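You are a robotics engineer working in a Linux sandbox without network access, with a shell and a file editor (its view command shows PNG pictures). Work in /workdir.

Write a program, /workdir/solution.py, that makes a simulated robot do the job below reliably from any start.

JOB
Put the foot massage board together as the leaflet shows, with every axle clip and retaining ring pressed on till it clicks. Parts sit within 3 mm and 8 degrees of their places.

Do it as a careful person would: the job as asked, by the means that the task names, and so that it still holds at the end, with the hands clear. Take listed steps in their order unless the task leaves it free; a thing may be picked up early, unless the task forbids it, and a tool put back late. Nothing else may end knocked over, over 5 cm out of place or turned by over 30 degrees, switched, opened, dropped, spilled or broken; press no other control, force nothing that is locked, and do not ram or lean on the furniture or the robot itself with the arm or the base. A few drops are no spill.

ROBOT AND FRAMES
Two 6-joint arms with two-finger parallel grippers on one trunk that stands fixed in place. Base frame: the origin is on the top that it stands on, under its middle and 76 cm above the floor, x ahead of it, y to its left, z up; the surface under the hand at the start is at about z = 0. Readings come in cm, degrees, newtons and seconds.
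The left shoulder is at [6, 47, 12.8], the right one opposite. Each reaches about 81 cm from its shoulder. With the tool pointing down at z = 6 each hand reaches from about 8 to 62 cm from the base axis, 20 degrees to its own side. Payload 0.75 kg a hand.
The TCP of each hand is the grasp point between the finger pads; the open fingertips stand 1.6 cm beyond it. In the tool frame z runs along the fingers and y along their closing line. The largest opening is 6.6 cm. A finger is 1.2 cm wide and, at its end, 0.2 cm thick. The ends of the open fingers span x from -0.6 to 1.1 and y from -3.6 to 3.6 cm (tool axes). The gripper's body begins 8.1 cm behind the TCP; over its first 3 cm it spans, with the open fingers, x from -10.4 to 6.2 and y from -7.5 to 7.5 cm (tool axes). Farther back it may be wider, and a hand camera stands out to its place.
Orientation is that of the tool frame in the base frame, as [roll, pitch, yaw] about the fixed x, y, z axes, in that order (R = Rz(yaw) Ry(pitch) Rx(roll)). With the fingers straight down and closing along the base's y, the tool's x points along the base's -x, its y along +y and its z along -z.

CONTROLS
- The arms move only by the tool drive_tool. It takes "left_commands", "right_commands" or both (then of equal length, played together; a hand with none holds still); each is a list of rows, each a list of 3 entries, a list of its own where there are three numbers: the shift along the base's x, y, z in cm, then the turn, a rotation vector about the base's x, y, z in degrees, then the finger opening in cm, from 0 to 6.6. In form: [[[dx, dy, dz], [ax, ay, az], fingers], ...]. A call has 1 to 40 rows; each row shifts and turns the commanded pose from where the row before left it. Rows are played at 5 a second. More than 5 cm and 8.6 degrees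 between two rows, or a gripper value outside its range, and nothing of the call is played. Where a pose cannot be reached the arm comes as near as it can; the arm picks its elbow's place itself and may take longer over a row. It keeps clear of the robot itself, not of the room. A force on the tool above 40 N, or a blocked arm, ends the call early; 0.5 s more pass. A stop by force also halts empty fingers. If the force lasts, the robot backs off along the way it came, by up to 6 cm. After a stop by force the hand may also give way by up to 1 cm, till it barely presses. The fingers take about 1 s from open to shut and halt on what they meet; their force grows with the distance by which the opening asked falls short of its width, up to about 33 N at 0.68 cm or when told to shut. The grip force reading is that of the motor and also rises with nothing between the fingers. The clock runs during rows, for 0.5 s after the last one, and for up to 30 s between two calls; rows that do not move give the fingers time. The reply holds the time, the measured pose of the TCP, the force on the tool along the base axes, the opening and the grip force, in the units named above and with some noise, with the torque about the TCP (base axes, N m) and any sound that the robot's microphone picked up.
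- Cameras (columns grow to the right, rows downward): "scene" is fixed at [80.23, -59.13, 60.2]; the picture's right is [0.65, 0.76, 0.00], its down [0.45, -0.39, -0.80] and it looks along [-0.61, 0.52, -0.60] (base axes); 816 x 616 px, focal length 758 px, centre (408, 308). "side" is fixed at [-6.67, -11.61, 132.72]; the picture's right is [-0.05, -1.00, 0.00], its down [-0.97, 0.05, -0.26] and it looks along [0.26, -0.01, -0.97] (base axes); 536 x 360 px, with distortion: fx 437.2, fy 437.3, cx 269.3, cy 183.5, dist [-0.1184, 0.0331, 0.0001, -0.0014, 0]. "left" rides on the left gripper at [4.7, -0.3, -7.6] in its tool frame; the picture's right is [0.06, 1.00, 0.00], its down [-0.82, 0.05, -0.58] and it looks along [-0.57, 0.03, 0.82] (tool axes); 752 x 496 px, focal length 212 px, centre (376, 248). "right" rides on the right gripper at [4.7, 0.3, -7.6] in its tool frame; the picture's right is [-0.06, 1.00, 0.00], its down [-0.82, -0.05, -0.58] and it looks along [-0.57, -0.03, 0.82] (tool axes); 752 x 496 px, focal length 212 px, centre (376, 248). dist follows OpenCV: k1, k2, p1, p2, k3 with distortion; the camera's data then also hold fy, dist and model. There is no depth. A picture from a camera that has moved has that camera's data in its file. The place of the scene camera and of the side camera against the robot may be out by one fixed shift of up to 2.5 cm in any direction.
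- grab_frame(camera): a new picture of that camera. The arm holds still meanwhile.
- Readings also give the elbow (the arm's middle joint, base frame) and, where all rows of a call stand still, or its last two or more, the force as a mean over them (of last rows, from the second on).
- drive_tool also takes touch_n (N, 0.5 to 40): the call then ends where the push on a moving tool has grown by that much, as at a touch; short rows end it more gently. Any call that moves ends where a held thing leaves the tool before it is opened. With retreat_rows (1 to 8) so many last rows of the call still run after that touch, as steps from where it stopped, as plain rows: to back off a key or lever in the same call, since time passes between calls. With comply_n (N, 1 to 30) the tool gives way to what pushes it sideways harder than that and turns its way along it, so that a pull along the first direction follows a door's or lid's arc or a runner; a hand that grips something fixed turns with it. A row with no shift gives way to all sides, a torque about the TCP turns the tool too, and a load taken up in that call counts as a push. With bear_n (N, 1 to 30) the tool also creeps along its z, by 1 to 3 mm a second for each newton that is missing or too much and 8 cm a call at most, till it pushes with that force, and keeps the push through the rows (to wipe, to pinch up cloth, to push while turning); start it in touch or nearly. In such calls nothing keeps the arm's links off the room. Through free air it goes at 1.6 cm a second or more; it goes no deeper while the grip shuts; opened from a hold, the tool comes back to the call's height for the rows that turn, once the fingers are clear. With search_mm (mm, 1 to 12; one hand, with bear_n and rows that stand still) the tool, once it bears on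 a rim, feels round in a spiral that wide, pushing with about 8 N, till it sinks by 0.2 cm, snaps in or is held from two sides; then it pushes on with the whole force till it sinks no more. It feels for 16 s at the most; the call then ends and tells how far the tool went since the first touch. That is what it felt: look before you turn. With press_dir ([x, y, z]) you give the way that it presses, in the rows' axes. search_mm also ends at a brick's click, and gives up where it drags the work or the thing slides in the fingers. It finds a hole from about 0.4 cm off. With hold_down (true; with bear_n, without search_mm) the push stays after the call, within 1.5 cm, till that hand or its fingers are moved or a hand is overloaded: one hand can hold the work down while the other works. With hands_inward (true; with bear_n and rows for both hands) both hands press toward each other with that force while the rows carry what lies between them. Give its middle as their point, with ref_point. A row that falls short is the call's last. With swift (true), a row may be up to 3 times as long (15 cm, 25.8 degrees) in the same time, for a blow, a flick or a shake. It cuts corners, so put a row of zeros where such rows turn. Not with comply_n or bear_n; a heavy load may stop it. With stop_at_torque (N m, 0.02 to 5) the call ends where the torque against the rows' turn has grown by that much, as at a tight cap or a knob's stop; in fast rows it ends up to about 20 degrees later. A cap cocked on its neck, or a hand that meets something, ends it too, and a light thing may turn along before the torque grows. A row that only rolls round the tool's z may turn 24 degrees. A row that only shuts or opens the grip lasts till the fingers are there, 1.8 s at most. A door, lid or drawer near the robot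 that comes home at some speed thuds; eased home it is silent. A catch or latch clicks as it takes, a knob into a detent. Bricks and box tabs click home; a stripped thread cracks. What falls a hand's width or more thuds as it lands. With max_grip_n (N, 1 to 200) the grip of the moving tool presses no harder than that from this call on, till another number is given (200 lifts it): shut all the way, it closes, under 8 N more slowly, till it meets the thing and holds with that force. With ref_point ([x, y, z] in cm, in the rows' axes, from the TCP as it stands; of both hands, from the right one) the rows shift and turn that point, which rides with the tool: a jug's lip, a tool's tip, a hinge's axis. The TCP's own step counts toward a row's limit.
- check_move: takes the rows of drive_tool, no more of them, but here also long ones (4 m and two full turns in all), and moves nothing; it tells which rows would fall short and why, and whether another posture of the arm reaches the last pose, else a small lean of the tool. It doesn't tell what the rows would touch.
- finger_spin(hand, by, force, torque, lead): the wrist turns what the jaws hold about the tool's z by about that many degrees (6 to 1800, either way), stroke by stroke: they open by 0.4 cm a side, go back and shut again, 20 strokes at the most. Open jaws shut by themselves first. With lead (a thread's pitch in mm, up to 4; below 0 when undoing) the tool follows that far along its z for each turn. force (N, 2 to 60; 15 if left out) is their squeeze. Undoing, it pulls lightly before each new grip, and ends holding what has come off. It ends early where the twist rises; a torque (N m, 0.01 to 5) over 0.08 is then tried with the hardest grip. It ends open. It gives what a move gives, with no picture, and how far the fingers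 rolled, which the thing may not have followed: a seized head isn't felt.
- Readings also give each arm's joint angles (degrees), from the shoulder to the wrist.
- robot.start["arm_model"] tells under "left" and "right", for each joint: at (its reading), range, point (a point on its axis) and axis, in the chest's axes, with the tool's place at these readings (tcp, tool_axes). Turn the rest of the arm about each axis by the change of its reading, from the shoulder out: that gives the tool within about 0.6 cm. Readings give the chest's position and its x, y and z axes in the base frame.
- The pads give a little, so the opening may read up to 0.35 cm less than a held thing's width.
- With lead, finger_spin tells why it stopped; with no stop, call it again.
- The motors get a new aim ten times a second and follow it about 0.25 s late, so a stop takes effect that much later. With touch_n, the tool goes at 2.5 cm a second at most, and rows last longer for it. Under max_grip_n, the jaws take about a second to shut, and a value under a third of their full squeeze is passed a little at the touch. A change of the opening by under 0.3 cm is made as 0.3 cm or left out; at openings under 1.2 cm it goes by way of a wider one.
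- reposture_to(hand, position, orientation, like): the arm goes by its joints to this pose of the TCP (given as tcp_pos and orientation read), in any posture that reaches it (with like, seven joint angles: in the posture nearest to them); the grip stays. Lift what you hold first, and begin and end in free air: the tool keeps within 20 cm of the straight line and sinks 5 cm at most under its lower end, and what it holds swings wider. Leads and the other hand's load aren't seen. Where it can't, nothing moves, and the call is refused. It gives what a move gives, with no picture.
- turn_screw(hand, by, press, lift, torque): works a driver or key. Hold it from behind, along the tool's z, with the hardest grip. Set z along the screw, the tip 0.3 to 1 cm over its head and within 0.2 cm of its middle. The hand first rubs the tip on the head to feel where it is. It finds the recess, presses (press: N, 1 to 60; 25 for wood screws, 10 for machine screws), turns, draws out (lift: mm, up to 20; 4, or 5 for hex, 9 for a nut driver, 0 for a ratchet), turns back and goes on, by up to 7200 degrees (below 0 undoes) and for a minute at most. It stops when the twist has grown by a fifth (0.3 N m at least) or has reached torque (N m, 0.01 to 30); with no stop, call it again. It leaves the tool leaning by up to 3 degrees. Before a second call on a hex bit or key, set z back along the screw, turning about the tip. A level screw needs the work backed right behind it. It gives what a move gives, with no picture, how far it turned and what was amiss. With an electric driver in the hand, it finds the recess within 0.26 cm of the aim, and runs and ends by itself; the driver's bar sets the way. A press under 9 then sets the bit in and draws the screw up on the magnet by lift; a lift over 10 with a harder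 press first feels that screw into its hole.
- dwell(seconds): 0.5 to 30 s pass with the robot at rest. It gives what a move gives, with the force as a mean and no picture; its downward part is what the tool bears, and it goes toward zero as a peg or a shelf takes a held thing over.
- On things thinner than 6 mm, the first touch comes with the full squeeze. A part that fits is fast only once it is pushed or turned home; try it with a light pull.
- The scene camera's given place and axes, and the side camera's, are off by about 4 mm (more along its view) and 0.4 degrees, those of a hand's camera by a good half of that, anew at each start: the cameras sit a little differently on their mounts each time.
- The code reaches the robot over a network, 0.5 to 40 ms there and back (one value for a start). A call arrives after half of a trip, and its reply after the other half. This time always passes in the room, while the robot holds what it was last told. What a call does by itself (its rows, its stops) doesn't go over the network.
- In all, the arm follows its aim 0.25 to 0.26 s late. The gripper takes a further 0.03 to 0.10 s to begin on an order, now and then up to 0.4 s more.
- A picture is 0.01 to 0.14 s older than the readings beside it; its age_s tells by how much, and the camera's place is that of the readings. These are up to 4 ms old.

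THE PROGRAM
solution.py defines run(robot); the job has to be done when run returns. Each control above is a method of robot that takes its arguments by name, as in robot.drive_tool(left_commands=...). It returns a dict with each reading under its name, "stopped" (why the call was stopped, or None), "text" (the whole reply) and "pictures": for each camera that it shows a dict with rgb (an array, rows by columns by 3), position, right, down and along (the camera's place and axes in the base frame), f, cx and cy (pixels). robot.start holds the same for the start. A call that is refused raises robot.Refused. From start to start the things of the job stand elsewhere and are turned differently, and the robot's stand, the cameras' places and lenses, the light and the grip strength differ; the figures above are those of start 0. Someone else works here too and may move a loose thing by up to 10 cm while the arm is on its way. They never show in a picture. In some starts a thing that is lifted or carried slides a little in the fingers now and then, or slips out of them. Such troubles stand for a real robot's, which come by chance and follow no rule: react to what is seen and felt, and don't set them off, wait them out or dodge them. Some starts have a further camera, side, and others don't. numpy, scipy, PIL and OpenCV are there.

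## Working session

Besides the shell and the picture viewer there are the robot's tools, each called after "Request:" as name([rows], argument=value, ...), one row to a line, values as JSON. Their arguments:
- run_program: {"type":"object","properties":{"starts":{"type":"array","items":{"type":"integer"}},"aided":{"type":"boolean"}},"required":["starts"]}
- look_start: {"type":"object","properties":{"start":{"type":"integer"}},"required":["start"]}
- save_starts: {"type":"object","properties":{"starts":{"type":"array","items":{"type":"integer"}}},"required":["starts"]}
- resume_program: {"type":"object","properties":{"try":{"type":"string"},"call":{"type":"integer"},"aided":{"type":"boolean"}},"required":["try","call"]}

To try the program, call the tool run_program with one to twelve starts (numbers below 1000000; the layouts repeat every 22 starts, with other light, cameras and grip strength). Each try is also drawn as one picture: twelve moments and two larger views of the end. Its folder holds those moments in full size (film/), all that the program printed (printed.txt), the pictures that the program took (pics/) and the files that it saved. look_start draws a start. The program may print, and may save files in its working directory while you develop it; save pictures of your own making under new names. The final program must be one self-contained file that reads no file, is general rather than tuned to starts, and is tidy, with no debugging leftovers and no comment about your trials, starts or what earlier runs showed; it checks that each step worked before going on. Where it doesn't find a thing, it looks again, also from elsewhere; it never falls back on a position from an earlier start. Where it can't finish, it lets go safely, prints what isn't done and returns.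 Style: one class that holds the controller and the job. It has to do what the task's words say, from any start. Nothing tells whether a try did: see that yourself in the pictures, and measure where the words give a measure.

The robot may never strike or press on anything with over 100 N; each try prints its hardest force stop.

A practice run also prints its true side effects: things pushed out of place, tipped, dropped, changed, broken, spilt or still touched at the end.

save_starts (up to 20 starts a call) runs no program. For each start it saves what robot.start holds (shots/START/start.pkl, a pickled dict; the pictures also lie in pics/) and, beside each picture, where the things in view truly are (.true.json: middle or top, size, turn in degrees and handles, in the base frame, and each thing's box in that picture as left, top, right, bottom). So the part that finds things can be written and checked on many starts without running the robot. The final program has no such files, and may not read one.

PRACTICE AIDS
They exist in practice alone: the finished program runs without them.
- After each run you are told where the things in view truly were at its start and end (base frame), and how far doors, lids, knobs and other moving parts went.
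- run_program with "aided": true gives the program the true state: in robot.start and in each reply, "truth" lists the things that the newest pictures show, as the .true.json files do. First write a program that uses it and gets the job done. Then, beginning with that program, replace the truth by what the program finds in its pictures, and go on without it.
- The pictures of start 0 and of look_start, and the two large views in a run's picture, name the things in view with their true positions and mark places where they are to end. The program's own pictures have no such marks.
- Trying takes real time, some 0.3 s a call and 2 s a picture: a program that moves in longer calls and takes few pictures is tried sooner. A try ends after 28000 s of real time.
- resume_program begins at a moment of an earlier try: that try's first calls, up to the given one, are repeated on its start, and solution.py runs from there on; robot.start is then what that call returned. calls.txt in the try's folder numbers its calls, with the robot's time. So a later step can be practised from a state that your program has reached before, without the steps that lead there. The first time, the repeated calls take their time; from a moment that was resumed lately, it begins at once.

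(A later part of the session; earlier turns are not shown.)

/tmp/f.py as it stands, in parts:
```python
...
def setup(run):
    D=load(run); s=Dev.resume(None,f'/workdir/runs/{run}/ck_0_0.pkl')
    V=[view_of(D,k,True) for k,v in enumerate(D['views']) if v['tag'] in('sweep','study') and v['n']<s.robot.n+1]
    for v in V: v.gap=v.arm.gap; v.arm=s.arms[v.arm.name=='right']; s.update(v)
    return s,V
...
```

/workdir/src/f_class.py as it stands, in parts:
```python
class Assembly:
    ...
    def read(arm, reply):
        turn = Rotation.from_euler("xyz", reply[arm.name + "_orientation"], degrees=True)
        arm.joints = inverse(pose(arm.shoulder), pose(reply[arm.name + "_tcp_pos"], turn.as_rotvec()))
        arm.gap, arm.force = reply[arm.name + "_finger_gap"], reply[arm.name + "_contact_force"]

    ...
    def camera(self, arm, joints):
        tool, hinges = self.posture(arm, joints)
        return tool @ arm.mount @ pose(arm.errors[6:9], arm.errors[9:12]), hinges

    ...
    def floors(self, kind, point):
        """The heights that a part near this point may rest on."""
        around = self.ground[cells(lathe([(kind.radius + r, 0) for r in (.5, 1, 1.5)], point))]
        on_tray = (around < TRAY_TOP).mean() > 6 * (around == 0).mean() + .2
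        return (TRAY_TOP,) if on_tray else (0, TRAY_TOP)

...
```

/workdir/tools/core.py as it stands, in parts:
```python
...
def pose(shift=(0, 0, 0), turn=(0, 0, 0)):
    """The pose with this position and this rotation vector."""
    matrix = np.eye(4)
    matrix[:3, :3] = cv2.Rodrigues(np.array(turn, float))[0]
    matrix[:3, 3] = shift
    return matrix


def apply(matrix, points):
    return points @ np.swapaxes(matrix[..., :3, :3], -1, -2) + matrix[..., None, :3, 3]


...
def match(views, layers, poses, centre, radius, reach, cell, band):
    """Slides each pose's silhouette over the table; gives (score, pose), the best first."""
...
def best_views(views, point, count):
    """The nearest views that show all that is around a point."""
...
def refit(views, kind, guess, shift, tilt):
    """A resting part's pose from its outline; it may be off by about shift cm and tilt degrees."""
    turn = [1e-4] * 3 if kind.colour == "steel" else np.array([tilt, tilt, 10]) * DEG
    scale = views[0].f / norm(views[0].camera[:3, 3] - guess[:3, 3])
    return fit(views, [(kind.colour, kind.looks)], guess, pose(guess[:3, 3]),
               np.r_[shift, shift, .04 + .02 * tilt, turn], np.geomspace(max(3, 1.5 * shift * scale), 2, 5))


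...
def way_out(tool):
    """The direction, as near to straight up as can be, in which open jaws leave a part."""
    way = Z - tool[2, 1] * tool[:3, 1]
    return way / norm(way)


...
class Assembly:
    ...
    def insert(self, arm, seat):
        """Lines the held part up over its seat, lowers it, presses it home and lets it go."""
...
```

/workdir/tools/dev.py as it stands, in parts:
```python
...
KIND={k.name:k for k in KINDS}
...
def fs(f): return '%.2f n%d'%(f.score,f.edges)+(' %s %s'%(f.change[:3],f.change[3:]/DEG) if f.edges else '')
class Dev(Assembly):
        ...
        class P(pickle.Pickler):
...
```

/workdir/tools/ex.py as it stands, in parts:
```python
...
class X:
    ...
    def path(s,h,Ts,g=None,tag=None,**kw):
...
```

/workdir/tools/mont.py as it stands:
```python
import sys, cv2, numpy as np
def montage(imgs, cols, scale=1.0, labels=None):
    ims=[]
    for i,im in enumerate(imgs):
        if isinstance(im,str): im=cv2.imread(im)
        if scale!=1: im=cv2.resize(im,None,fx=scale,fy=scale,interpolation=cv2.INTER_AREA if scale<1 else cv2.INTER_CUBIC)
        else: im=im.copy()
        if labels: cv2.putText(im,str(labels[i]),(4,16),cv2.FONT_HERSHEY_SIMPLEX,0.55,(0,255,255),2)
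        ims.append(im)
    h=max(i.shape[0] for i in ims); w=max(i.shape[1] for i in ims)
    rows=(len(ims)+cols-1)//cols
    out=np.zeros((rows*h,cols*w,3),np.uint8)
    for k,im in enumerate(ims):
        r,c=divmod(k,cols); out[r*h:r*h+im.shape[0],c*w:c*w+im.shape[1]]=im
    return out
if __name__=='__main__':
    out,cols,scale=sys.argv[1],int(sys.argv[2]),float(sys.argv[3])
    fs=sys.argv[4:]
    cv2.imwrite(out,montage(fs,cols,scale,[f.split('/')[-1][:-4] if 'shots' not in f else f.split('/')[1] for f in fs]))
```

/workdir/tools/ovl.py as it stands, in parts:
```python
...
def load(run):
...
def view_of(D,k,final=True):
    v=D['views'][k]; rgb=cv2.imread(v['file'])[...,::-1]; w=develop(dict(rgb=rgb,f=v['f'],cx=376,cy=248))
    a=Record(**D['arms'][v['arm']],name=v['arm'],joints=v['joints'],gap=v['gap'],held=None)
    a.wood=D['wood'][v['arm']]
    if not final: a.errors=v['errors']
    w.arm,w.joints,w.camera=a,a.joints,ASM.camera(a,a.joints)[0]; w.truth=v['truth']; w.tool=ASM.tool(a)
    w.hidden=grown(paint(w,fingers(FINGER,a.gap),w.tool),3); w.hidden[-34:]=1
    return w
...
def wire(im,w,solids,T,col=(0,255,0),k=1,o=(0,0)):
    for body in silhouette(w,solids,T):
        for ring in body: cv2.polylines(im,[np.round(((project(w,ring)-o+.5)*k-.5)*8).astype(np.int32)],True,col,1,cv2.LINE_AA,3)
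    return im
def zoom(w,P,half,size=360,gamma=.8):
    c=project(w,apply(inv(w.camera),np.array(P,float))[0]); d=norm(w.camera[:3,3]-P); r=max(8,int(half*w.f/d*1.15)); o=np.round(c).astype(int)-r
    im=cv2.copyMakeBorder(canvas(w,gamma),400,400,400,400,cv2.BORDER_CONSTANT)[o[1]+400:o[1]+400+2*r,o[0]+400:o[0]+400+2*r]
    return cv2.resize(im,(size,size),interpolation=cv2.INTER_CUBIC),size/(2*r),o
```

```bash
cd /workdir && cp tools/core.py versions/v5.py; for d in runs/026*; do echo $d snaps $(grep -c "snap" $d/log.txt) $(grep -o "epochs [0-9]*" $d/log.txt | tail -1); grep "!!\|stopped\|press_home\|Error\|seated False\|thud\|SLID" $d/log.txt | cut -c1-150; done
```

```text
runs/026_start221 snaps 8 epochs 1
 !! SETBACK the axle clip is not where it was call 278
runs/026_start224 snaps 8 epochs 1
 press_home call 158
runs/026_start226 snaps 8 epochs 1
runs/026_start227 snaps 8 epochs 2
 !! SETBACK no large retaining ring is in sight and in reach call 460
 !! SETBACK the small retaining ring did not go down into its seat call 548
runs/026_start228 snaps 8 epochs 1
  v60 held 0.63 n99 [0.09 0.   0.  ] [-0.09  1.78 -0.08] far 0.82 SLID 0.82 n124 [ 0.09  0.01 -0.04] [-0.12  5.04 -0.75] gap 2.96 TRUE [ 0.01 -0.73  3
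  v61 held 0.69 n107 [0.08 0.   0.02] [-0.03  1.93 -0.09] far 0.86 SLID 0.86 n131 [ 0.01 -0.01 -0.  ] [ 0.23 -0.16  0.17] gap 2.96 TRUE [-0.01 -0.23  
 press_home call 467
runs/026_start230 snaps 8 epochs 4
 !! SETBACK the axle clip did not go down into its seat call 235
 !! SETBACK the axle clip did not go down into its seat call 248
runs/026_start231 snaps 8 epochs 1
 !! SETBACK the axle clip is not where it was call 173
 press_home call 287
runs/026_start232 snaps 8 epochs 6
 press_home call 335
   [call 494] stopped in row 9 (right hand): the force on the tool passed its limit at 50 N (the readings are from after the stop); the commanded pose
 !! SETBACK stopped in row 9 (right hand): the force on the tool passed its limit at 50 N (the reading call 494
 press_home call 567
runs/026_start234 snaps 8 epochs 1
 press_home call 503
runs/026_start239 snaps 8 epochs 3
runs/026_start240 snaps 8 epochs 4
runs/026_start241 snaps 8 epochs 2
 !! SETBACK the fluted roller did not go down into its seat call 128
  v39 held 0.47 n115 [-0.   -0.01 -0.1 ] [-0.29 -5.87  0.23] far 0.65 SLID 0.65 n163 [ 0.05 -0.06  0.23] [ -2.38 -11.33  -0.82] gap 3.65 TRUE [-0.04  
 !! SETBACK the fluted roller has slid in the fingers call 133
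  v40 held 0.39 n94 [-0.09  0.09 -0.51] [ 0.29 -1.14  1.25] far 0.55 SLID 0.55 n136 [-0.   -0.01  0.  ] [ 1.69  0.12 -0.13] gap 3.65 TRUE [ 0.23 -0.15
 press_home call 236
```

```bash
cd /workdir && grep -v "^    0\.\|^   ck" runs/026_start232/log.txt | cut -c1-190 | awk '/call 4[5-9][0-9]/{p=1} p' | head -50; awk '$1>=486 && $1<=500' runs/026_start232/trace.txt | cut -c1-220; python - <<'E'
import sys; sys.path.insert(0,'/workdir/tools')
from ovl import *
import glob,os
for d in sorted(glob.glob('runs/026*')):
    D=pickle.load(open(d+'/dev.pkl','rb')); last=None
    for k,v in enumerate(D['views']):
        b=[t for t in (v['truth'] or []) if t['name']=='massage board']
        if not b: continue
        p=np.r_[b[0]['centre'][:2],b[0]['yaw']]
        if last is not None and (norm(p[:2]-last[:2])>.15 or abs(p[2]-last[2])>1): print(d,k,v['tag'],'call',v['n'],last,'->',p)
        last=p
E
```

```text
 pick right [ 39.81 -48.     1.45] cost 2.24 lean 20 w5.1 call 456
  lower left 0.00 side [1.2 0.4 0.5 0.7 0.4 0.3] push [5 6 5 5 4 5]
  v89 held 0.91 n291 [-0.03 -0.04 -0.05] [-0.26  1.03 -0.21] far 0.94 gap 5.02 
 insert right lean 29 call 469
  v90 held 0.92 n293 [-0.03 -0.04 -0.02] [-0.24  0.28 -0.07] far 0.90 gap 5.02 TRUE [ 0.16 -0.27  3.63] yaw 83 tilt 5 ERR orange [ 0.08  0.06 -0.09]
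  v91 held 0.88 n242 [-0.06 -0.04  0.02] [-0.49  0.39 -0.29] far 0.91 gap 5.02 TRUE [ 0.06 -0.06  1.63] yaw 83 tilt 6 ERR orange [ 0.04  0.07 -0.11]
  lower left 0.06 side [0.8 0.3 0.5 0.4] push [ 6  7 11 13]
   [call 485] heard: snap
  press [15 16 18 23  0] moved [-0.04 -0.01 -0.11] F [ 1.8  9.  23.1]
## large retaining ring 1 t=720
 pick right [ 28.52 -32.5    1.8 ] cost 16.87 lean 42 w5.1 call 489
   [call 494] stopped in row 9 (right hand): the force on the tool passed its limit at 50 N (the readings are from after the stop); the commanded pose is now the measured one
 !! SETBACK stopped in row 9 (right hand): the force on the tool passed its limit at 50 N (the reading call 494
  v101 board True 0.95 n127  epochs 4 dmisfit 19.3 
  v100 board True 0.92 n87 [ epochs 5 dmisfit 0.9 [ 22.51 -12.39 -89.54]
  v110 board True 0.95 n104  epochs 6 dmisfit 0.7 [ 22.5  -11.79 -89.84]
stock 3 missing 0 call 534 sightings 84 epochs 6
 pick right [ 28.53 -32.45   1.82] cost 0.33 lean 6 w5.1 call 534
  lower left 0.05 side [0.9 0.2 0.4 0.4 1.1 0.4 0.6] push [ 6  5  6  7  6  6 10]
  v112 held 0.94 n264 [ 0.04 -0.01 -0.21] [ 0.18 -0.51 -0.14] far 0.93 gap 4.96 
 insert right lean 10 call 548
  v113 held 0.86 n167 [ 0.07 -0.01 -0.21] [ 0.1  -0.54 -0.07] far 0.87 gap 4.96 TRUE [-0.07 -0.18  3.73] yaw -16 tilt 1 ERR orange [-0.07  0.12 -0.1 ]
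  v114 held 0.89 n204 [ 0.11 -0.02 -0.28] [ 0.43 -0.86 -0.13] far 0.91 gap 4.96 TRUE [-0.06 -0.08  1.63] yaw -16 tilt 1 ERR orange [-0.06  0.06 -0.01]
  lower left 0.12 side [0.3 0.4 0.4] push [ 9 10 17]
  press [18 21 19 22 25 32  4] moved [-0.01 -0.02 -0.08] F [ 3.5  2.2 31.9]
  v115 seated True 0.72 n159 [-0.14  0.   -0.  ] [ 1.   -2.81  1.2 ] TRUE [-0.06 -0.08  0.23] yaw -18 tilt 0
 press_home call 567
  lower left 0.12 side [0.6 0.1 0.2 0.3] push [ 5  5 10 16]
   [call 579] heard: snap
  press [17 18 21  7] moved [-0.03 -0.04 -0.13] F [ 1.   0.9 20.7]
## small retaining ring 0 t=865
 pick right [ 38.33 -37.41   1.63] cost 0.03 lean 2 w4.3 call 582
  lower left -0.00 side [0.2 1.3 0.7 0.4 1.  0.5] push [5 4 5 5 4 4]
  v118 held 0.85 n208 [ 0.1  -0.01 -0.19] [-0.06 -0.4   0.09] far 0.85 gap 4.18 
 insert right lean 1 call 595
  v119 held 0.72 n149 [ 0.13  0.   -0.29] [-0.47 -0.38 -0.02] far 0.73 gap 4.18 TRUE [-0.07 -0.16  3.83] yaw -56 tilt 1 ERR green [-0.03  0.13 -0.02]
  v120 held 0.79 n164 [ 0.13 -0.01 -0.27] [-0.1  -0.72  0.05] far 0.74 gap 4.18 TRUE [-0.07 -0.06  1.53] yaw -56 tilt 1 ERR green [-0.05  0.09 -0.04]
   [call 606] heard: snap
  lower left 0.08 side [0.3 0.4 0.2 0.7 0.6] push [ 4  5 10 14 19]
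  press [5] moved [0.01 0.   0.  ] F [ 1.  -1.2  4.7]
## small retaining ring 1 t=900
 pick right [ 27.74 -45.14   1.72] cost 1.86 lean 10 w4.3 call 610
  lower left 0.06 side [0.4 0.5 1.1 0.7 0.5 1.3] push [6 6 7 6 5 6]
  v122 held 0.84 n211 [ 0.04 -0.01 -0.17] [-0.09 -0.02 -0.05] far 0.89 gap 4.18 
 insert right lean 10 call 623
  v123 held 0.66 n146 [ 0.03 -0.01 -0.2 ] [ 0.02  0.33 -0.02] far 0.68 gap 4.18 TRUE [0.07 0.02 3.63] yaw 7 tilt 2 ERR green [ 0.15  0.02 -0.08]
  v124 held 0.69 n141 [ 0.03 -0.01 -0.15] [-0.12 -0.33 -0.02] far 0.69 gap 4.18 TRUE [ 0.16 -0.18  1.53] yaw 8 tilt 1 ERR green [ 0.21  0.1  -0.08]
  lower left 0.06 side [0.2 0.4 0.8] push [4 4 8]
   [call 634] heard: snap
  press [14 15 15  1] moved [ 0.01 -0.   -0.16] F [ 3.2  3.3 15. ]
486 r rows 2 sum [0.55 0.4  1.66] [ 1.39 -1.38  0.84] 0.0 pos [25.87, -14.75, 4.69] F [-0.9, -2.3, 0.0] q [70.6, 24.6, 0.0, 97.2, -24.2, 79.6, -40.8] gap 5.0
487 r rows 3 sum [0 0 0] [0 0 0] 5.9 pos [25.89, -14.74, 4.7] F [-1.5, -2.7, 0.3] q [70.6, 24.6, 0.0, 97.1, -24.2, 79.6, -40.8] gap 5.88
488 r rows 8 sum [-0.05  0.05  5.9 ] [ 1.09 -0.23 -0.04] 5.9 pos [25.84, -14.86, 9.5] F [-0.2, 0.0, -7.1] q [70.6, 20.4, 0.0, 93.7, -23.8, 87.0, -44.1] gap 5.88
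489 r rows 3 sum [0 0 0] [0 0 0] 6.6 pos [25.78, -14.78, 9.54] F [-1.1, -0.1, -6.5] q [70.6, 20.4, 0.0, 93.5, -23.4, 87.1, -44.4] gap 6.6
490 r rows 3 sum [0 0 0] [0 0 0] 6.6 pos [25.78, -14.72, 9.62] F [0.3, 0.1, -5.8] q [70.6, 20.4, 0.0, 93.4, -23.4, 87.2, -44.4] gap 6.6
491 r rows 40 sum [  1.05 -14.46  -2.01] [  42.68   32.59 -188.29] 6.6 pos [26.86, -29.01, 8.64] F [9.4, 3.2, -3.3] q [17.8, -15.4, 0.0, 142.9, 45.2, 49.5, 59.2] gap 6.6
492 r rows 12 sum [ 1.2  -3.98 -1.39] [ 10.66  13.8  -40.72] 6.6 pos [28.09, -33.02, 7.8] F [0.3, -0.1, 5.3] q [6.7, -21.7, 0.0, 153.9, 60.5, 40.7, 78.3] gap 6.6
494 r rows 9 sum [-0.12  0.21 -3.  ] [19.78 -7.55  1.87] 6.0 pos [28.34, -32.9, 5.7] F [-2.5, -2.7, 5.4] q [-7.5, -3.1, 0.0, 161.1, 92.8, 57.8, 29.0] gap 6.09
495 r rows 3 sum [0 0 0] [0 0 0] 6.6 pos [28.07, -32.88, 5.64] F [3.9, -0.8, -9.0] q [-7.5, -3.3, 0.0, 161.1, 91.7, 57.7, 29.9] gap 6.6
496 r rows 7 sum [ 0.03 -0.14  4.36] [-0.45 -0.06  0.72] 6.6 pos [28.03, -32.99, 9.77] F [1.1, 1.4, -8.8] q [-7.7, -16.4, 0.0, 158.3, 80.6, 58.7, 48.8] gap 6.6
497 r rows 35 sum [ -0.34 -14.    16.74] [-71.27 -36.05  96.98] 6.6 pos [27.86, -46.97, 26.86] F [-5.8, -1.2, -6.1] q [0.8, -25.5, 0.0, 107.1, -0.8, 99.3, 1.7] gap 6.6
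498 l rows 22 sum [-5.73 -7.23 -3.48] [ -0.84   3.15 -90.33] 6.6 pos [21.25, 40.3, 24.67] F [7.2, -2.0, 6.0] q [26.1, -35.3, 0.0, 117.8, -2.1, 99.3, -60.8] gap 6.58
500 l rows 8 sum [-0.72  8.9  -0.08] [0.46 2.21 0.81] 6.6 pos [20.62, 49.26, 24.54] F [8.0, -1.7, 4.6] q [-5.1, -38.5, 0.0, 119.9, -2.8, 101.2, -91.9] gap 6.58
runs/026_start232 21 study call 47 [ 27.5 -13.  -90. ] -> [ 22.1 -11.7 -89. ]
```

```bash
cd /workdir && head -32 runs/026_start232/log.txt | cut -c1-170; cat /tmp/m.py; cat /tmp/p.py
```

```text
mount left 0.94 n1263 [-0.18  0.13 -0.02] [-0.11  0.05  0.28]
  v8 board True 0.90 n456  epochs 1 dmisfit 0.8 [ 29.01 -13.73 -86.6 ]
mount right 0.94 n1375 [ 0.02 -0.18  0.06] [-0.06 -0.06 -0.14]
  v21 board True 0.92 n630  epochs 2 dmisfit 1.6 [ 22.62 -11.88 -89.55]
errors left [ 0.35 -0.24  0.77 -2.41 -2.68  3.66] [ 0.18 -0.16 -0.02] [ 0.03  0.01  0.02  0.12 -0.3 ]
errors right [-0.72 -0.39  0.61  0.97 -0.79 -0.93] [-0.01  0.15 -0.09] [ 0.14  0.02 -0.04 -0.08 -0.12]
stock 14 missing 0 call 64 sightings 30 epochs 2
    0.71 small retaining ring [ 27.73 -45.11   1.8 ] up [ 0.03 -0.    1.  ]
    0.68 small retaining ring [ 38.34 -37.41   1.71] up [-0.03 -0.    1.  ]
    0.66 axle clip [20.55 18.84  1.65] up [-0.01  0.    1.  ]
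    0.65 axle clip [21.08 10.03  1.75] up [0.   0.01 1.  ]
    0.64 large retaining ring [ 39.81 -48.     1.45] up [-0.18  0.12  0.98]
    0.63 small steel ball [ 28.46 -39.17   2.28] up [0. 0. 1.]
    0.62 small steel ball [ 21.   -39.1    2.29] up [ 0. -0.  1.]
    0.62 ribbed roller [31.6   8.86  2.78] up [-0.01  0.01  1.  ]
    0.58 fluted roller [31.15 16.91  2.64] up [ 0.   -0.01  1.  ]
    0.58 axle clip [22.61  6.63  1.72] up [ 0.02  1.   -0.04]
    0.55 large steel ball [ 20.85 -45.23   2.68] up [ 0. -0.  1.]
    0.55 axle clip [20.55 15.35  1.63] up [-0.  1. -0.]
    0.51 large retaining ring [ 28.52 -32.5    1.8 ] up [-0.08  0.11 -0.99]
    0.47 large steel ball [ 21.13 -32.92   2.73] up [-0.  0.  1.]
## ribbed roller 0 t=122
   ck 0_0 call 64
 pick left [31.6   8.86  2.78] cost 0.25 lean 1 w3.7 call 64
  v30 board True 0.97 n350  epochs 3 dmisfit 21.2 [ 22.32 -11.84 -89.65]
  lower left -0.01 side [0.5 0.6 0.3 0.6 0.8 0.6] push [5 4 3 4 5 3]
  v31 held 0.62 n185 [-0.    0.04  0.07] [-0.18  0.03 -0.16] far 0.62 gap 3.64 
 insert left lean 0 call 83
  v32 held 0.60 n180 [-0.01  0.03  0.04] [-0.2   0.35 -0.15] far 0.61 gap 3.64 TRUE [ 0.1  -0.03  5.6 ] yaw 0 tilt 89 ERR blue [-0.14 -0.03 -0.11]
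  v33 held 0.63 n189 [-0.01  0.03  0.04] [-0.15  0.45 -0.17] far 0.62 gap 3.64 TRUE [-0.    0.07  3.2 ] yaw 0 tilt 89 ERR blue [-0.07  0.01 -0.03]
  lower left 0.04 side [0.7 0.2 0.6 0.4 0.7 0.3 0.2] push [3 3 3 3 3 3 6]
  v34 seated True 0.72 n152 [-0.02  0.    0.03] [ 1.42 -0.17  0.05] TRUE [-0.    0.07  0.  ] yaw 0 tilt 90
import sys; sys.path.insert(0,'/workdir/tools')
from ovl import *
ims=[]
for spec in sys.argv[1:]:
    run,i=spec.split(':'); D=load(run); g=D['grounds'][int(i)].astype(np.float32)
    im=cv2.applyColorMap(np.uint8(np.clip(np.sqrt(g/18),0,1)*255),cv2.COLORMAP_JET); im[g<.05]=40
    for v in D['views'][::-1]:
        if len(v['loose'])>=13:
            for n,P in v['loose']: r,c=cells(P[:3,3]); cv2.circle(im,(int(c),int(r)),9,(255,255,255),1)
            break
    ims.append(im[::-1,::-1][60:])
cv2.imwrite('/workdir/view/a.png',np.vstack([np.hstack(ims[i:i+2]) for i in range(0,len(ims)-1,2)]))
import sys; sys.path.insert(0,'/workdir/tools')
from ovl import *
ims=[]
for spec in sys.argv[1:]:
    run,k=spec.split(':'); k=int(k); D=load(run); w=view_of(D,k,False); v=D['views'][k]
    tip=apply(w.tool,np.array([0,0,6.]))[0]; n,P=min(v['loose'],key=lambda p:norm(p[1][:3,3]-tip)); kind=KIND[n]
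    f=refit([w],kind,P,.6,kind.tips); print(spec,n,P[:3,3],fs(f),[(t['centre'],t['yaw'],t['tilt']) for t in v['truth'] or [] if t['name']==n])
    im,s,o=zoom(w,P[:3,3],5,600)
    for m,Q in v['loose']: wire(im,w,KIND[m].solids,Q,(255,255,0),s,o)
    wire(im,w,kind.solids,f.pose,(0,255,0),s,o); ims.append(im)
cv2.imwrite('/workdir/view/a.png',np.hstack(ims))
```

```bash
cd /workdir && cat > /tmp/r1.py <<'E'
import sys; sys.path.insert(0,'/tmp'); sys.path.insert(0,'/workdir/tools')
from f import *
s,V=setup('026_start232'); kind=KIND['large retaining ring']; P=np.array([28.5,-32.4,1.85])
print([(t['centre'],t['tilt']) for t in V[12].truth if t['name']==kind.name])
vs=best_views(V,P,3); ims=[]; print([V.index(v) if False else norm(v.camera[:3,3]-P).round(1) for v in vs], s.floors(kind,P))
for rest in (0,2):
    g=pose((*P[:2],.9))@kind.rests[rest]; f=refit(vs,kind,g,.3,10); print(rest,fs(f),f.pose[:3,3],f.pose[2,:3]); row=[]
    for w in vs:
        im,k,o=zoom(w,P,4,500); wire(im,w,kind.solids,f.pose,(0,255,0),k,o); row.append(im)
    ims.append(np.hstack(row))
cv2.imwrite('/workdir/view/a.png',np.vstack(ims))
poses=[pose((*P[:2], floor), yaw * DEG * Z) @ rest for floor in s.floors(kind,P) for rest, yaws in zip(kind.rests, kind.yaws) for yaw in yaws]
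for ov,g in match(vs,[(kind.colour,kind.looks)],poses,P,kind.radius+2.5,1.5,.12,.45)[:4]:
    f=refit(vs,kind,g,.3,10); print('%.2f'%ov,g[:3,3],g[2,:3],fs(f),f.pose[2,:3])
E
python /tmp/r1.py
```

```text
[([28.4, -32.3, 1.8], 0), ([39.8, -47.8, 1.4], 12)]
[np.float64(30.1), np.float64(30.5), np.float64(30.5)] (0, 0.9)
0 0.73 n247 [ 0.05 -0.04  0.15] [-2.9   2.96  2.4 ] [ 28.55 -32.44   2.  ] [-0.05 -0.05  1.  ]
2 0.77 n260 [ 0.02 -0.1  -0.05] [-6.27  4.44  0.44] [ 28.52 -32.5    1.8 ] [-0.08  0.11 -0.99]
0.66 [ 28.5  -32.4    1.85] [ 0.  0. -1.] 0.77 n260 [ 0.02 -0.1  -0.05] [-6.27  4.44  0.44] [-0.08  0.11 -0.99]
0.62 [ 28.5  -32.4    1.85] [0. 0. 1.] 0.73 n247 [ 0.05 -0.04  0.15] [-2.9   2.96  2.4 ] [-0.05 -0.05  1.  ]
0.55 [ 28.5  -32.52   0.95] [ 0.  0. -1.] 0.71 n238 [0.03 0.04 0.84] [-4.77  3.38 -0.88] [-0.06  0.08 -0.99]
0.49 [ 28.5  -32.52   0.95] [0. 0. 1.] 0.69 n230 [0.   0.04 0.76] [ 3.94  7.39 -0.22] [-0.13  0.07  0.99]
```

View /workdir/view/a.png

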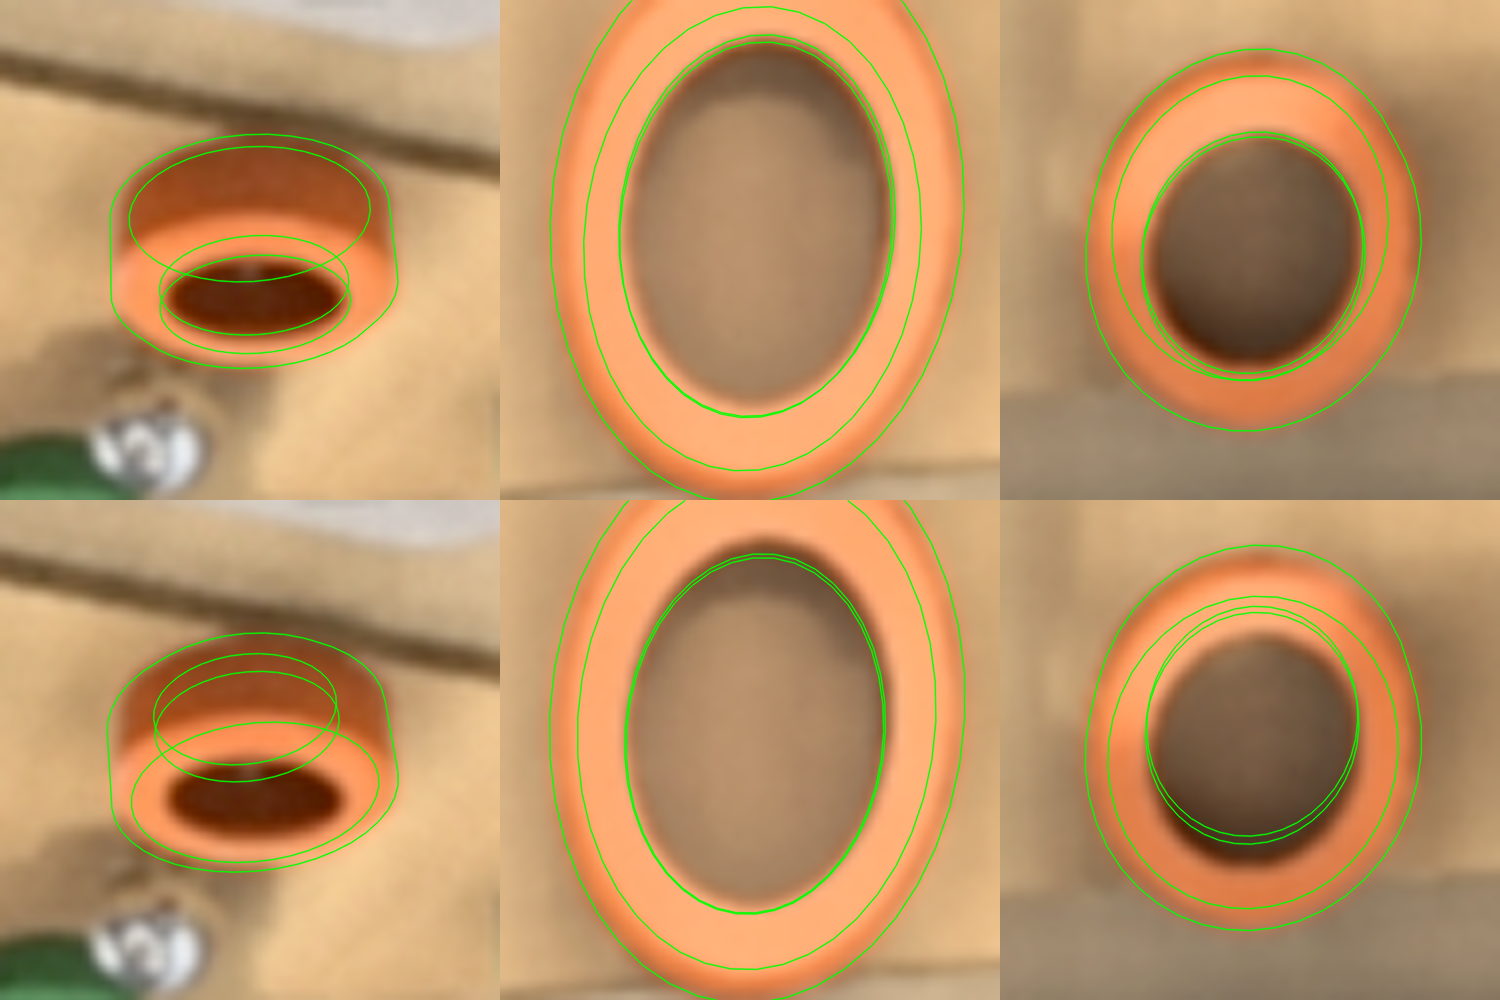

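```bash
cd /workdir && cat > /tmp/r2.py <<'E'
import sys; sys.path.insert(0,'/workdir/tools')
from ovl import *
import glob
R={}
for d in sorted(glob.glob('runs/02[56]*')):
    run=d[5:]; D=load(run); prev=None
    for k,v in enumerate(D['views']):
        if v['tag']!='pick' or v['held'] or not v['loose']: continue
        w=view_of(D,k,False); tip=apply(w.tool,np.array([0,0,0.]))[0]-5*way_out(w.tool); n,P=min(v['loose'],key=lambda p:norm(p[1][:3,3]-tip)); kind=KIND[n]
        if norm(P[:3,3]-tip)>3: continue
        f=refit([w],kind,P,.6,kind.tips); g=refit([w],kind,P@pose(turn=np.pi*X),.6,kind.tips) if kind.clicks else f
        a=norm(f.change[3:])/DEG if f.edges else 0
        R.setdefault(kind.colour,[]).append((f.score,g.score,f.score-g.score,a,norm(f.change[:3]) if f.edges else 0))
        if kind.clicks and (f.score-g.score<.1 or f.score<.65 or P[2,2]<-.5) or a>7: print(run,k,n,'up %.2f'%P[2,2],'%.2f %.2f'%(f.score,g.score),'turn %.0f'%a,f.change[:3] if f.edges else '')
for c,r in R.items():
    r=np.array(r); print(c,len(r),*[np.percentile(r[:,i],[0,10,50,90,100]) for i in range(5)])
E
python /tmp/r2.py
```

```text
025_start130 75 axle clip up -1.00 0.94 0.59 turn 1 [-0.09 -0.36  0.02]
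025_start130 137 small retaining ring up 1.00 1.00 0.99 turn 1 [ 0.06  0.   -0.13]
025_start130 157 small retaining ring up 1.00 0.90 0.91 turn 4 [ 0.13 -0.06 -0.14]
025_start131 144 large retaining ring up 0.97 0.99 1.00 turn 4 [-0.07  0.04  0.21]
025_start131 148 small retaining ring up 1.00 0.99 0.93 turn 2 [-0.07  0.01 -0.02]
025_start131 152 small retaining ring up 1.00 1.00 1.00 turn 4 [-0.06 -0.04 -0.  ]
025_start133 153 small retaining ring up 1.00 0.95 0.87 turn 5 [ 0.06 -0.12 -0.18]
025_start133 173 small retaining ring up 1.00 1.00 1.00 turn 2 [-0.04  0.05 -0.21]
025_start133 177 small retaining ring up -1.00 0.91 0.63 turn 3 [-0.11 -0.03 -0.03]
025_start133 180 small retaining ring up -1.00 1.00 0.89 turn 1 [ 0.03 -0.03 -0.19]
025_start139 102 axle clip up -1.00 0.96 0.96 turn 1 [ 0.07 -0.01 -0.03]
025_start139 105 axle clip up 0.00 0.92 0.96 turn 1 [-0.35 -0.09 -0.01]
025_start139 170 large retaining ring up 1.00 0.92 0.87 turn 6 [ 0.03  0.05 -0.13]
025_start139 197 small retaining ring up 1.00 0.99 0.92 turn 3 [-0.01  0.1  -0.36]
025_start139 204 small retaining ring up 1.00 1.00 1.00 turn 1 [-0.25  0.03 -0.29]
025_start144 75 axle clip up -0.00 0.00 0.00 turn 0 
025_start144 114 axle clip up -1.00 0.94 0.79 turn 1 [-0.21  0.18 -0.08]
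025_start144 125 axle clip up -1.00 0.99 0.52 turn 0 [-0.1   0.07 -0.03]
025_start144 128 axle clip up -1.00 0.97 0.57 turn 2 [-0.02  0.01 -0.04]
025_start144 182 large retaining ring up 0.97 0.98 1.00 turn 3 [-0.14 -0.02 -0.22]
025_start144 188 small retaining ring up 1.00 0.95 0.97 turn 4 [ 0.07 -0.13 -0.26]
025_start144 192 small retaining ring up 1.00 0.99 0.99 turn 2 [-0.01 -0.07 -0.34]
026_start221 58 axle clip up 1.00 0.00 0.00 turn 0 
026_start221 110 small retaining ring up 1.00 0.94 0.92 turn 2 [ 0.04 -0.11 -0.16]
026_start221 114 small retaining ring up 1.00 1.00 1.00 turn 2 [-0.04  0.03 -0.2 ]
026_start224 86 large retaining ring up 1.00 0.94 0.92 turn 3 [ 0.08  0.02 -0.15]
026_start224 94 small retaining ring up 1.00 1.00 1.00 turn 5 [ 0.44 -0.27 -0.12]
026_start226 87 large retaining ring up 1.00 1.00 1.00 turn 4 [-0.04 -0.09 -0.06]
026_start226 91 small retaining ring up 1.00 0.96 0.97 turn 4 [ 0.13 -0.09 -0.1 ]
026_start226 95 small retaining ring up 1.00 1.00 0.99 turn 1 [ 0.04 -0.02 -0.26]
026_start227 112 small retaining ring up 1.00 0.99 0.92 turn 2 [ 0.11 -0.05 -0.23]
026_start227 118 small retaining ring up 1.00 1.00 1.00 turn 1 [ 0.03 -0.   -0.25]
026_start228 87 large retaining ring up 1.00 0.98 0.92 turn 5 [ 0.13 -0.07 -0.35]
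026_start228 93 small retaining ring up 1.00 0.97 0.91 turn 1 [ 0.11 -0.24 -0.21]
026_start228 97 small retaining ring up 1.00 1.00 1.00 turn 5 [-0.09 -0.26 -0.05]
026_start230 40 axle clip up 1.00 1.00 0.90 turn 1 [-0.12  0.05 -0.04]
026_start230 103 large retaining ring up 1.00 0.98 0.96 turn 5 [-0.1  -0.07 -0.02]
026_start230 107 small retaining ring up 1.00 0.93 0.85 turn 2 [-0.05 -0.04 -0.15]
026_start230 111 small retaining ring up 1.00 1.00 1.00 turn 2 [-0.12  0.02 -0.18]
026_start231 45 axle clip up 1.00 0.00 0.00 turn 0 
026_start231 105 large retaining ring up 1.00 0.99 1.00 turn 3 [ 0.01 -0.05 -0.2 ]
026_start231 109 small retaining ring up 1.00 0.96 0.88 turn 3 [ 0.13 -0.16 -0.23]
026_start231 113 small retaining ring up 1.00 1.00 0.99 turn 1 [ 0.01 -0.05 -0.26]
026_start232 88 large retaining ring up 0.98 0.99 1.00 turn 6 [-0.09  0.   -0.05]
026_start232 92 large retaining ring up -0.99 0.98 0.97 turn 20 [-0.1   0.04 -0.03]
026_start232 117 small retaining ring up 1.00 0.94 0.94 turn 3 [ 0.03  0.01 -0.11]
026_start232 121 small retaining ring up 1.00 1.00 1.00 turn 3 [-0.02  0.07 -0.29]
026_start234 90 large retaining ring up 0.97 0.92 0.92 turn 6 [-0.12 -0.03 -0.01]
026_start234 100 small retaining ring up 1.00 0.99 1.00 turn 1 [ 0.31  0.02 -0.16]
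026_start239 88 small retaining ring up 1.00 0.99 0.98 turn 2 [ 0.   -0.04 -0.05]
026_start240 84 large retaining ring up 1.00 0.95 0.92 turn 3 [-0.02 -0.   -0.04]
026_start240 92 small retaining ring up 1.00 1.00 1.00 turn 3 [-0.02 -0.   -0.1 ]
026_start241 89 large retaining ring up 0.97 0.98 0.99 turn 4 [-0.13  0.04  0.14]
026_start241 97 small retaining ring up 1.00 1.00 1.00 turn 3 [-0.09  0.02 -0.02]
blue 22 [0.67 0.7  0.73 0.77 0.82] [0.67 0.7  0.73 0.77 0.82] [0. 0. 0. 0. 0.] [0.15 0.43 0.79 1.19 1.97] [0.03 0.04 0.12 0.22 0.31]
dark 24 [0.65 0.78 0.89 0.93 0.95] [0.65 0.78 0.89 0.93 0.95] [0. 0. 0. 0. 0.] [0.32 0.48 0.7  1.33 1.63] [0.05 0.1  0.17 0.4  0.59]
red 108 [0.   0.9  0.98 1.   1.  ] [0.   0.44 0.54 0.69 0.96] [-0.03  0.25  0.43  0.52  0.58] [0.   0.39 0.84 1.95 3.37] [0.   0.06 0.12 0.43 0.88]
steel 83 [0.37 0.6  0.7  0.8  0.86] [0.37 0.6  0.7  0.8  0.86] [0. 0. 0. 0. 0.] [0. 0. 0. 0. 0.] [0.02 0.04 0.1  0.22 0.36]
orange 37 [0.84 0.92 0.97 0.99 1.  ] [0.54 0.69 0.83 1.   1.  ] [-0.01 -0.01  0.15  0.25  0.37] [ 1.29  1.79  2.97  5.41 19.51] [0.04 0.1  0.16 0.3  0.38]
green 40 [0.9  0.94 0.99 1.   1.  ] [0.37 0.68 0.93 1.   1.  ] [-0.02 -0.    0.01  0.26  0.59] [0.57 1.37 2.41 4.39 5.39] [0.06 0.08 0.22 0.38 0.63]
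```

```bash
cd /workdir && cat > /tmp/r3.py <<'E'
import sys; sys.path.insert(0,'/tmp'); sys.path.insert(0,'/workdir/tools')
from f import *
import glob
R=[]
def both(V,kind,P,floors):
    vs=best_views(V,P,3); out=[]
    for rest in (0,2):
        poses=[pose((*P[:2], floor)) @ kind.rests[rest] for floor in floors]
        out.append(max(ov*refit(vs,kind,g,.3,10).score for ov,g in match(vs,[(kind.colour,kind.looks)],poses,P,kind.radius+2.5,1.5,.12,.45)))
    return out
for d in sorted(glob.glob('runs/026*')+glob.glob('runs/025*')):
    s,V=setup(d[5:])
    for p in s.loose:
        if p.kind.colour in('orange','green'):
            P=p.pose[:3,3]; a,b=both(V,p.kind,P,s.floors(p.kind,P)); R.append(b/a)
            if b/a>.9: print(d,p.kind.name,P,'%.2f %.2f %.2f'%(a,b,b/a))
print(len(R),np.percentile(R,[0,10,50,75,90,95,100]))
D=load('025_start133'); s,_=setup('025_start133'); V=[view_of(D,k,True) for k in range(155,173)]
for v in V: v.gap=v.arm.gap
print(both(V,KIND['small retaining ring'],np.array([37.99,-21.42,.85]),(0,.9)))
E
python /tmp/r3.py
```

```text
runs/025_start133 large retaining ring [ 28.06 -32.82   1.8 ] 0.60 0.55 0.91
runs/025_start139 large retaining ring [ 28.71 -33.24   1.7 ] 0.51 0.50 0.97
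runs/025_start144 large retaining ring [ 28.57 -32.57   1.81] 0.49 0.52 1.05
runs/026_start224 large retaining ring [ 29.33 -38.21   1.67] 0.61 0.56 0.91
runs/026_start232 large retaining ring [ 28.52 -32.5    1.8 ] 0.46 0.50 1.09
80 [0.54 0.61 0.73 0.78 0.84 0.91 1.09]
[np.float32(0.49781016), np.float32(0.69244385)]
```

```bash
cd /workdir && cat > /tmp/r4.py <<'E'
import sys; sys.path.insert(0,'/workdir/tools')
from ovl import *
kind=KIND['axle clip']
for run,k in (('025_start130',75),('025_start139',102),('025_start144',114),('025_start144',125)):
    D=load(run); v=D['views'][k]; P=[p for n,p in v['loose'] if n==kind.name and p[2,2]<-.5][0]
    V=[view_of(D,j,True) for j in range(k-19,k) if D['views'][j]['tag']=='sweep']
    if not V: continue
    vs=best_views(V,P[:3,3],3); fl=P[2,3]-.83; out=[]
    for rest,yaws in zip(kind.rests,kind.yaws):
        poses=[pose((*P[:2,3], fl), y*DEG*Z) @ rest for y in yaws]
        out.append(max(ov*refit(vs,kind,g,.3,1).score for ov,g in match(vs,[(kind.colour,kind.looks)],poses,P[:3,3],kind.radius+2.5,1.5,.12,.45)[:2]))
    print(run,k,np.array(out))
E
python /tmp/r4.py; for r in 230 241; do grep -v "^    0\.\|^   ck" runs/026_start$r/log.txt | cut -c1-200 | grep -B9 -A9 "SETBACK" ; echo; done
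```

```text
025_start130 75 [0.45 0.36 0.71 0.26]
025_start139 102 [0.38 0.4  0.72 0.23]
025_start144 114 [0.39 0.35 0.66 0.17]
025_start144 125 [0.28 0.46 0.64 0.13]
 pick right [16.98  5.01  0.83] cost 2.14 lean 10 w3.1 call 208
  v51 board True 0.93 n424  epochs 4 dmisfit 3.1 [30.59 -2.83 94.82]
  lower left -0.02 side [3.4 0.6 1.8 1.1 0.6] push [ 1 -2  2  1  2]
  v52 held 0.95 n139 [-0.   -0.04 -0.03] [ 0.19  0.03 -0.28] far 0.95 gap 2.98 
 insert right lean 10 call 227
  v53 board True 0.91 n619  epochs 4 dmisfit 14.7 
  v53 held 0.94 n136 [-0.01 -0.02 -0.04] [ 0.17 -0.01 -0.24] far 0.90 gap 2.98 TRUE [ 0.31 -0.98  4.53] yaw 0 tilt 2 ERR red [ 0.1  -0.09 -0.13]
  v54 held 0.95 n137 [-0.02 -0.02 -0.02] [ 0.2  -0.25 -0.42] far 0.92 gap 2.98 TRUE [-0.03 -0.25  2.13] yaw 0 tilt 1 ERR red [ 0.09 -0.08 -0.11]
  lower left 0.99 side [0.9 0.5] push [ 7 16]
 !! SETBACK the axle clip did not go down into its seat call 235
 insert right lean 10 call 238
  v55 held 0.94 n135 [-0.05 -0.02  0.02] [ 0.15  0.12 -0.36] far 0.95 gap 2.98 TRUE [ 0.03 -0.65  4.43] yaw 0 tilt 1 ERR red [ 0.19 -0.05 -0.21]
  v56 held 0.92 n133 [-0.04 -0.02  0.02] [ 0.3  -0.08 -0.43] far 0.95 gap 2.98 TRUE [-0.12 -0.14  2.13] yaw 0 tilt 0 ERR red [ 0.14 -0.04 -0.18]
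  lower left 0.78 side [0.5 0.9 1.1] push [ 4 10 15]
 !! SETBACK the axle clip did not go down into its seat call 248
 insert right lean 10 call 251
  v57 held 0.92 n133 [-0.04 -0.01 -0.01] [ 0.18  0.07 -0.44] far 0.92 gap 2.98 TRUE [ 0.13 -0.66  4.43] yaw -1 tilt 1 ERR red [ 0.17 -0.05 -0.2 ]
  v58 held 0.94 n134 [-0.06 -0.02  0.04] [ 0.32 -0.12 -0.37] far 0.91 gap 2.98 TRUE [-0.04 -0.35  2.13] yaw 0 tilt 1 ERR red [ 0.1  -0.01 -0.23]
  lower left 0.00 side [0.7 0.8 0.1 0.4] push [4 4 4 5]
  bottom TRUE [0.   0.15 0.23] yaw 0 tilt 1  ERR red [ 0.15  0.03 -0.2 ]
   [call 267] heard: snap
  press [12 10 12 19 16 -3] moved [ 0.07 -0.   -0.21] F [ 1.8  0.6 15.8]
## axle clip 2 t=429
 pick left [27.43 25.55  1.78] cost 2.51 lean 9 w3.1 call 271

## fluted roller 0 t=178
 pick left [32.57 16.92  2.72] cost 1.44 lean 15 w3.7 call 102
  v35 board True 0.93 n63 [ epochs 1 dmisfit 14.9 
  lower left 0.05 side [0.3 0.7 0.7 1.3 0.1 0.4] push [5 5 5 6 6 5]
  v36 held 0.73 n178 [ 0.03  0.04 -0.11] [-0.1  -0.36 -0.22] far 0.72 gap 3.65 
 insert left lean 18 call 116
  v37 held 0.52 n126 [ 0.03  0.03 -0.15] [-0.05 -0.01 -0.05] far 0.51 gap 3.65 TRUE [ 0.03 -0.2   4.6 ] yaw 0 tilt 90 ERR dark [-0.02  0.04  0.01]
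  v38 held 0.51 n124 [-0.01  0.08 -0.4 ] [0.18 2.73 0.78] far 0.49 gap 3.65 TRUE [-0.17  0.16  3.1 ] yaw 0 tilt 91 ERR dark [0.01 0.04 0.28]
  lower left 1.62 side [1.5 1.9 0.7 0.6 0.7] push [ 4  7  1 10 15]
 !! SETBACK the fluted roller did not go down into its seat call 128
 insert left lean 27 call 131
  v39 held 0.47 n115 [-0.   -0.01 -0.1 ] [-0.29 -5.87  0.23] far 0.65 SLID 0.65 n163 [ 0.05 -0.06  0.23] [ -2.38 -11.33  -0.82] gap 3.65 TRUE [-0.04  0.09  5.2 ] yaw 0 tilt 102 ERR dark [0.02 0.01 0.0
 !! SETBACK the fluted roller has slid in the fingers call 133
 insert left lean 19 call 135
  v40 held 0.39 n94 [-0.09  0.09 -0.51] [ 0.29 -1.14  1.25] far 0.55 SLID 0.55 n136 [-0.   -0.01  0.  ] [ 1.69  0.12 -0.13] gap 3.65 TRUE [ 0.23 -0.15  5.2 ] yaw 0 tilt 90 ERR dark [-0.03  0.02  0.07]
  v41 held 0.38 n93 [-0.09  0.09 -0.51] [ 0.32 -1.03  1.27] far 0.49 gap 3.65 TRUE [-0.11 -0.04  3.1 ] yaw 0 tilt 91 ERR dark [0.04 0.02 0.07]
  lower left 0.10 side [0.1 0.3 1.1 0.9 0.9 0.1 0.2 0.3 0.7 0.7 1.1 0.8] push [ 4  4  4  2  3  3  5  6 12 -2  2 -3]
  v42 seated True 0.84 n188 [-0.04  0.11 -0.02] [-0.76  0.4   0.3 ] TRUE [-0.04  0.09  0.  ] yaw 0 tilt 90
## axle clip 0 t=251
 pick right [21.96  6.36  1.73] cost 1.86 lean 0 w3.1 call 160
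  lower left -0.27 side [0.9 0.3 0.3 0.8 0.4 1. ] push [5 4 5 5 4 4]
  v44 held 0.88 n127 [ 0.03 -0.01 -0.03] [-0.28  0.01 -0.27] far 0.90 gap 2.94 
```

```bash
cd /workdir && cat > /tmp/c1.py <<'E'
import re,glob,numpy as np,sys
np.set_printoptions(suppress=True,precision=2,linewidth=200)
rows=[]
for d in sorted(sum([glob.glob('/workdir/runs/'+p+'*') for p in sys.argv[1:]],[])):
    txt=open(d+'/log.txt').read()
    for sec in txt.split('## ')[1:]:
        if not sec.startswith('axle clip'): continue
        n=int(sec.split()[2]); sg=1 if n%2==0 else -1
        for ins in re.split(r'\n insert ',sec)[1:]:
            ins=re.split(r'\n (?:pick|lay) ',ins)[0]
            T=re.findall(r'held.*TRUE \[([^\]]*)\]',ins); B=re.search(r'bottom TRUE \[([^\]]*)\]',ins); L=re.search(r'lower left (\S+)',ins)
            if len(T)<2 or not L: continue
            t=np.array(T[1].split(),float); b=np.array(B[1].split(),float) if B else np.full(3,np.nan)
            res='stuck' if 'did not go down' in ins else 'home' if 'press_home' in ins else 'ok' if 'snap' in ins else 'bad'
            rows.append((t[0],t[1]*sg,t[2],float(L[1]),b[0],b[1]*sg,b[2]))
            if res!='ok': print(d[14:],n,ins.split()[0],ins.split()[2],res,np.array(rows[-1]))
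r=np.array(rows); print(len(r)); print(np.nanmean(r,0)); print(np.nanstd(r,0)); print(np.nanpercentile(r,[2,98],axis=0))
E
python /tmp/c1.py 024 025 026
```

```text
024_start112 3 right 20 stuck [0.08 0.22 1.83 1.12  nan  nan  nan]
024_start119 1 right 9 home [0.06 0.59 1.83 0.19 0.02 0.37 0.13]
024_start127 2 right 0 home [0.07 0.46 2.03 0.16 0.03 0.02 0.23]
024_start3 0 left 10 home [0.04 0.27 2.03 0.11 0.02 0.07 0.13]
025_start139 2 left 10 bad [-0.    0.28  2.23 -0.01  0.    0.18  0.13]
025_start144 1 right 11 home [-0.1   0.3   2.13  0.12  0.   -0.    0.23]
026_start224 0 right 1 home [ 0.    0.48  2.03  0.47 -0.01 -0.02  0.53]
026_start230 1 right 10 stuck [-0.03  0.25  2.13  0.99   nan   nan   nan]
026_start230 1 right 10 stuck [-0.12  0.14  2.13  0.78   nan   nan   nan]
026_start231 2 right 21 home [-0.2   0.27  2.33  0.1  -0.    0.16  0.13]
026_start232 3 right 1 home [-0.1   0.34  2.13  0.32 -0.1   0.04  0.33]
026_start241 1 right 11 home [-0.16  0.33  2.13  0.11 -0.02  0.08  0.23]
124
[-0.02  0.34  2.06  0.09 -0.    0.    0.15]
[0.08 0.1  0.16 0.16 0.05 0.08 0.07]
[[-0.18  0.12  1.73 -0.06 -0.1  -0.15  0.03]
 [ 0.1   0.54  2.43  0.64  0.1   0.17  0.43]]
```

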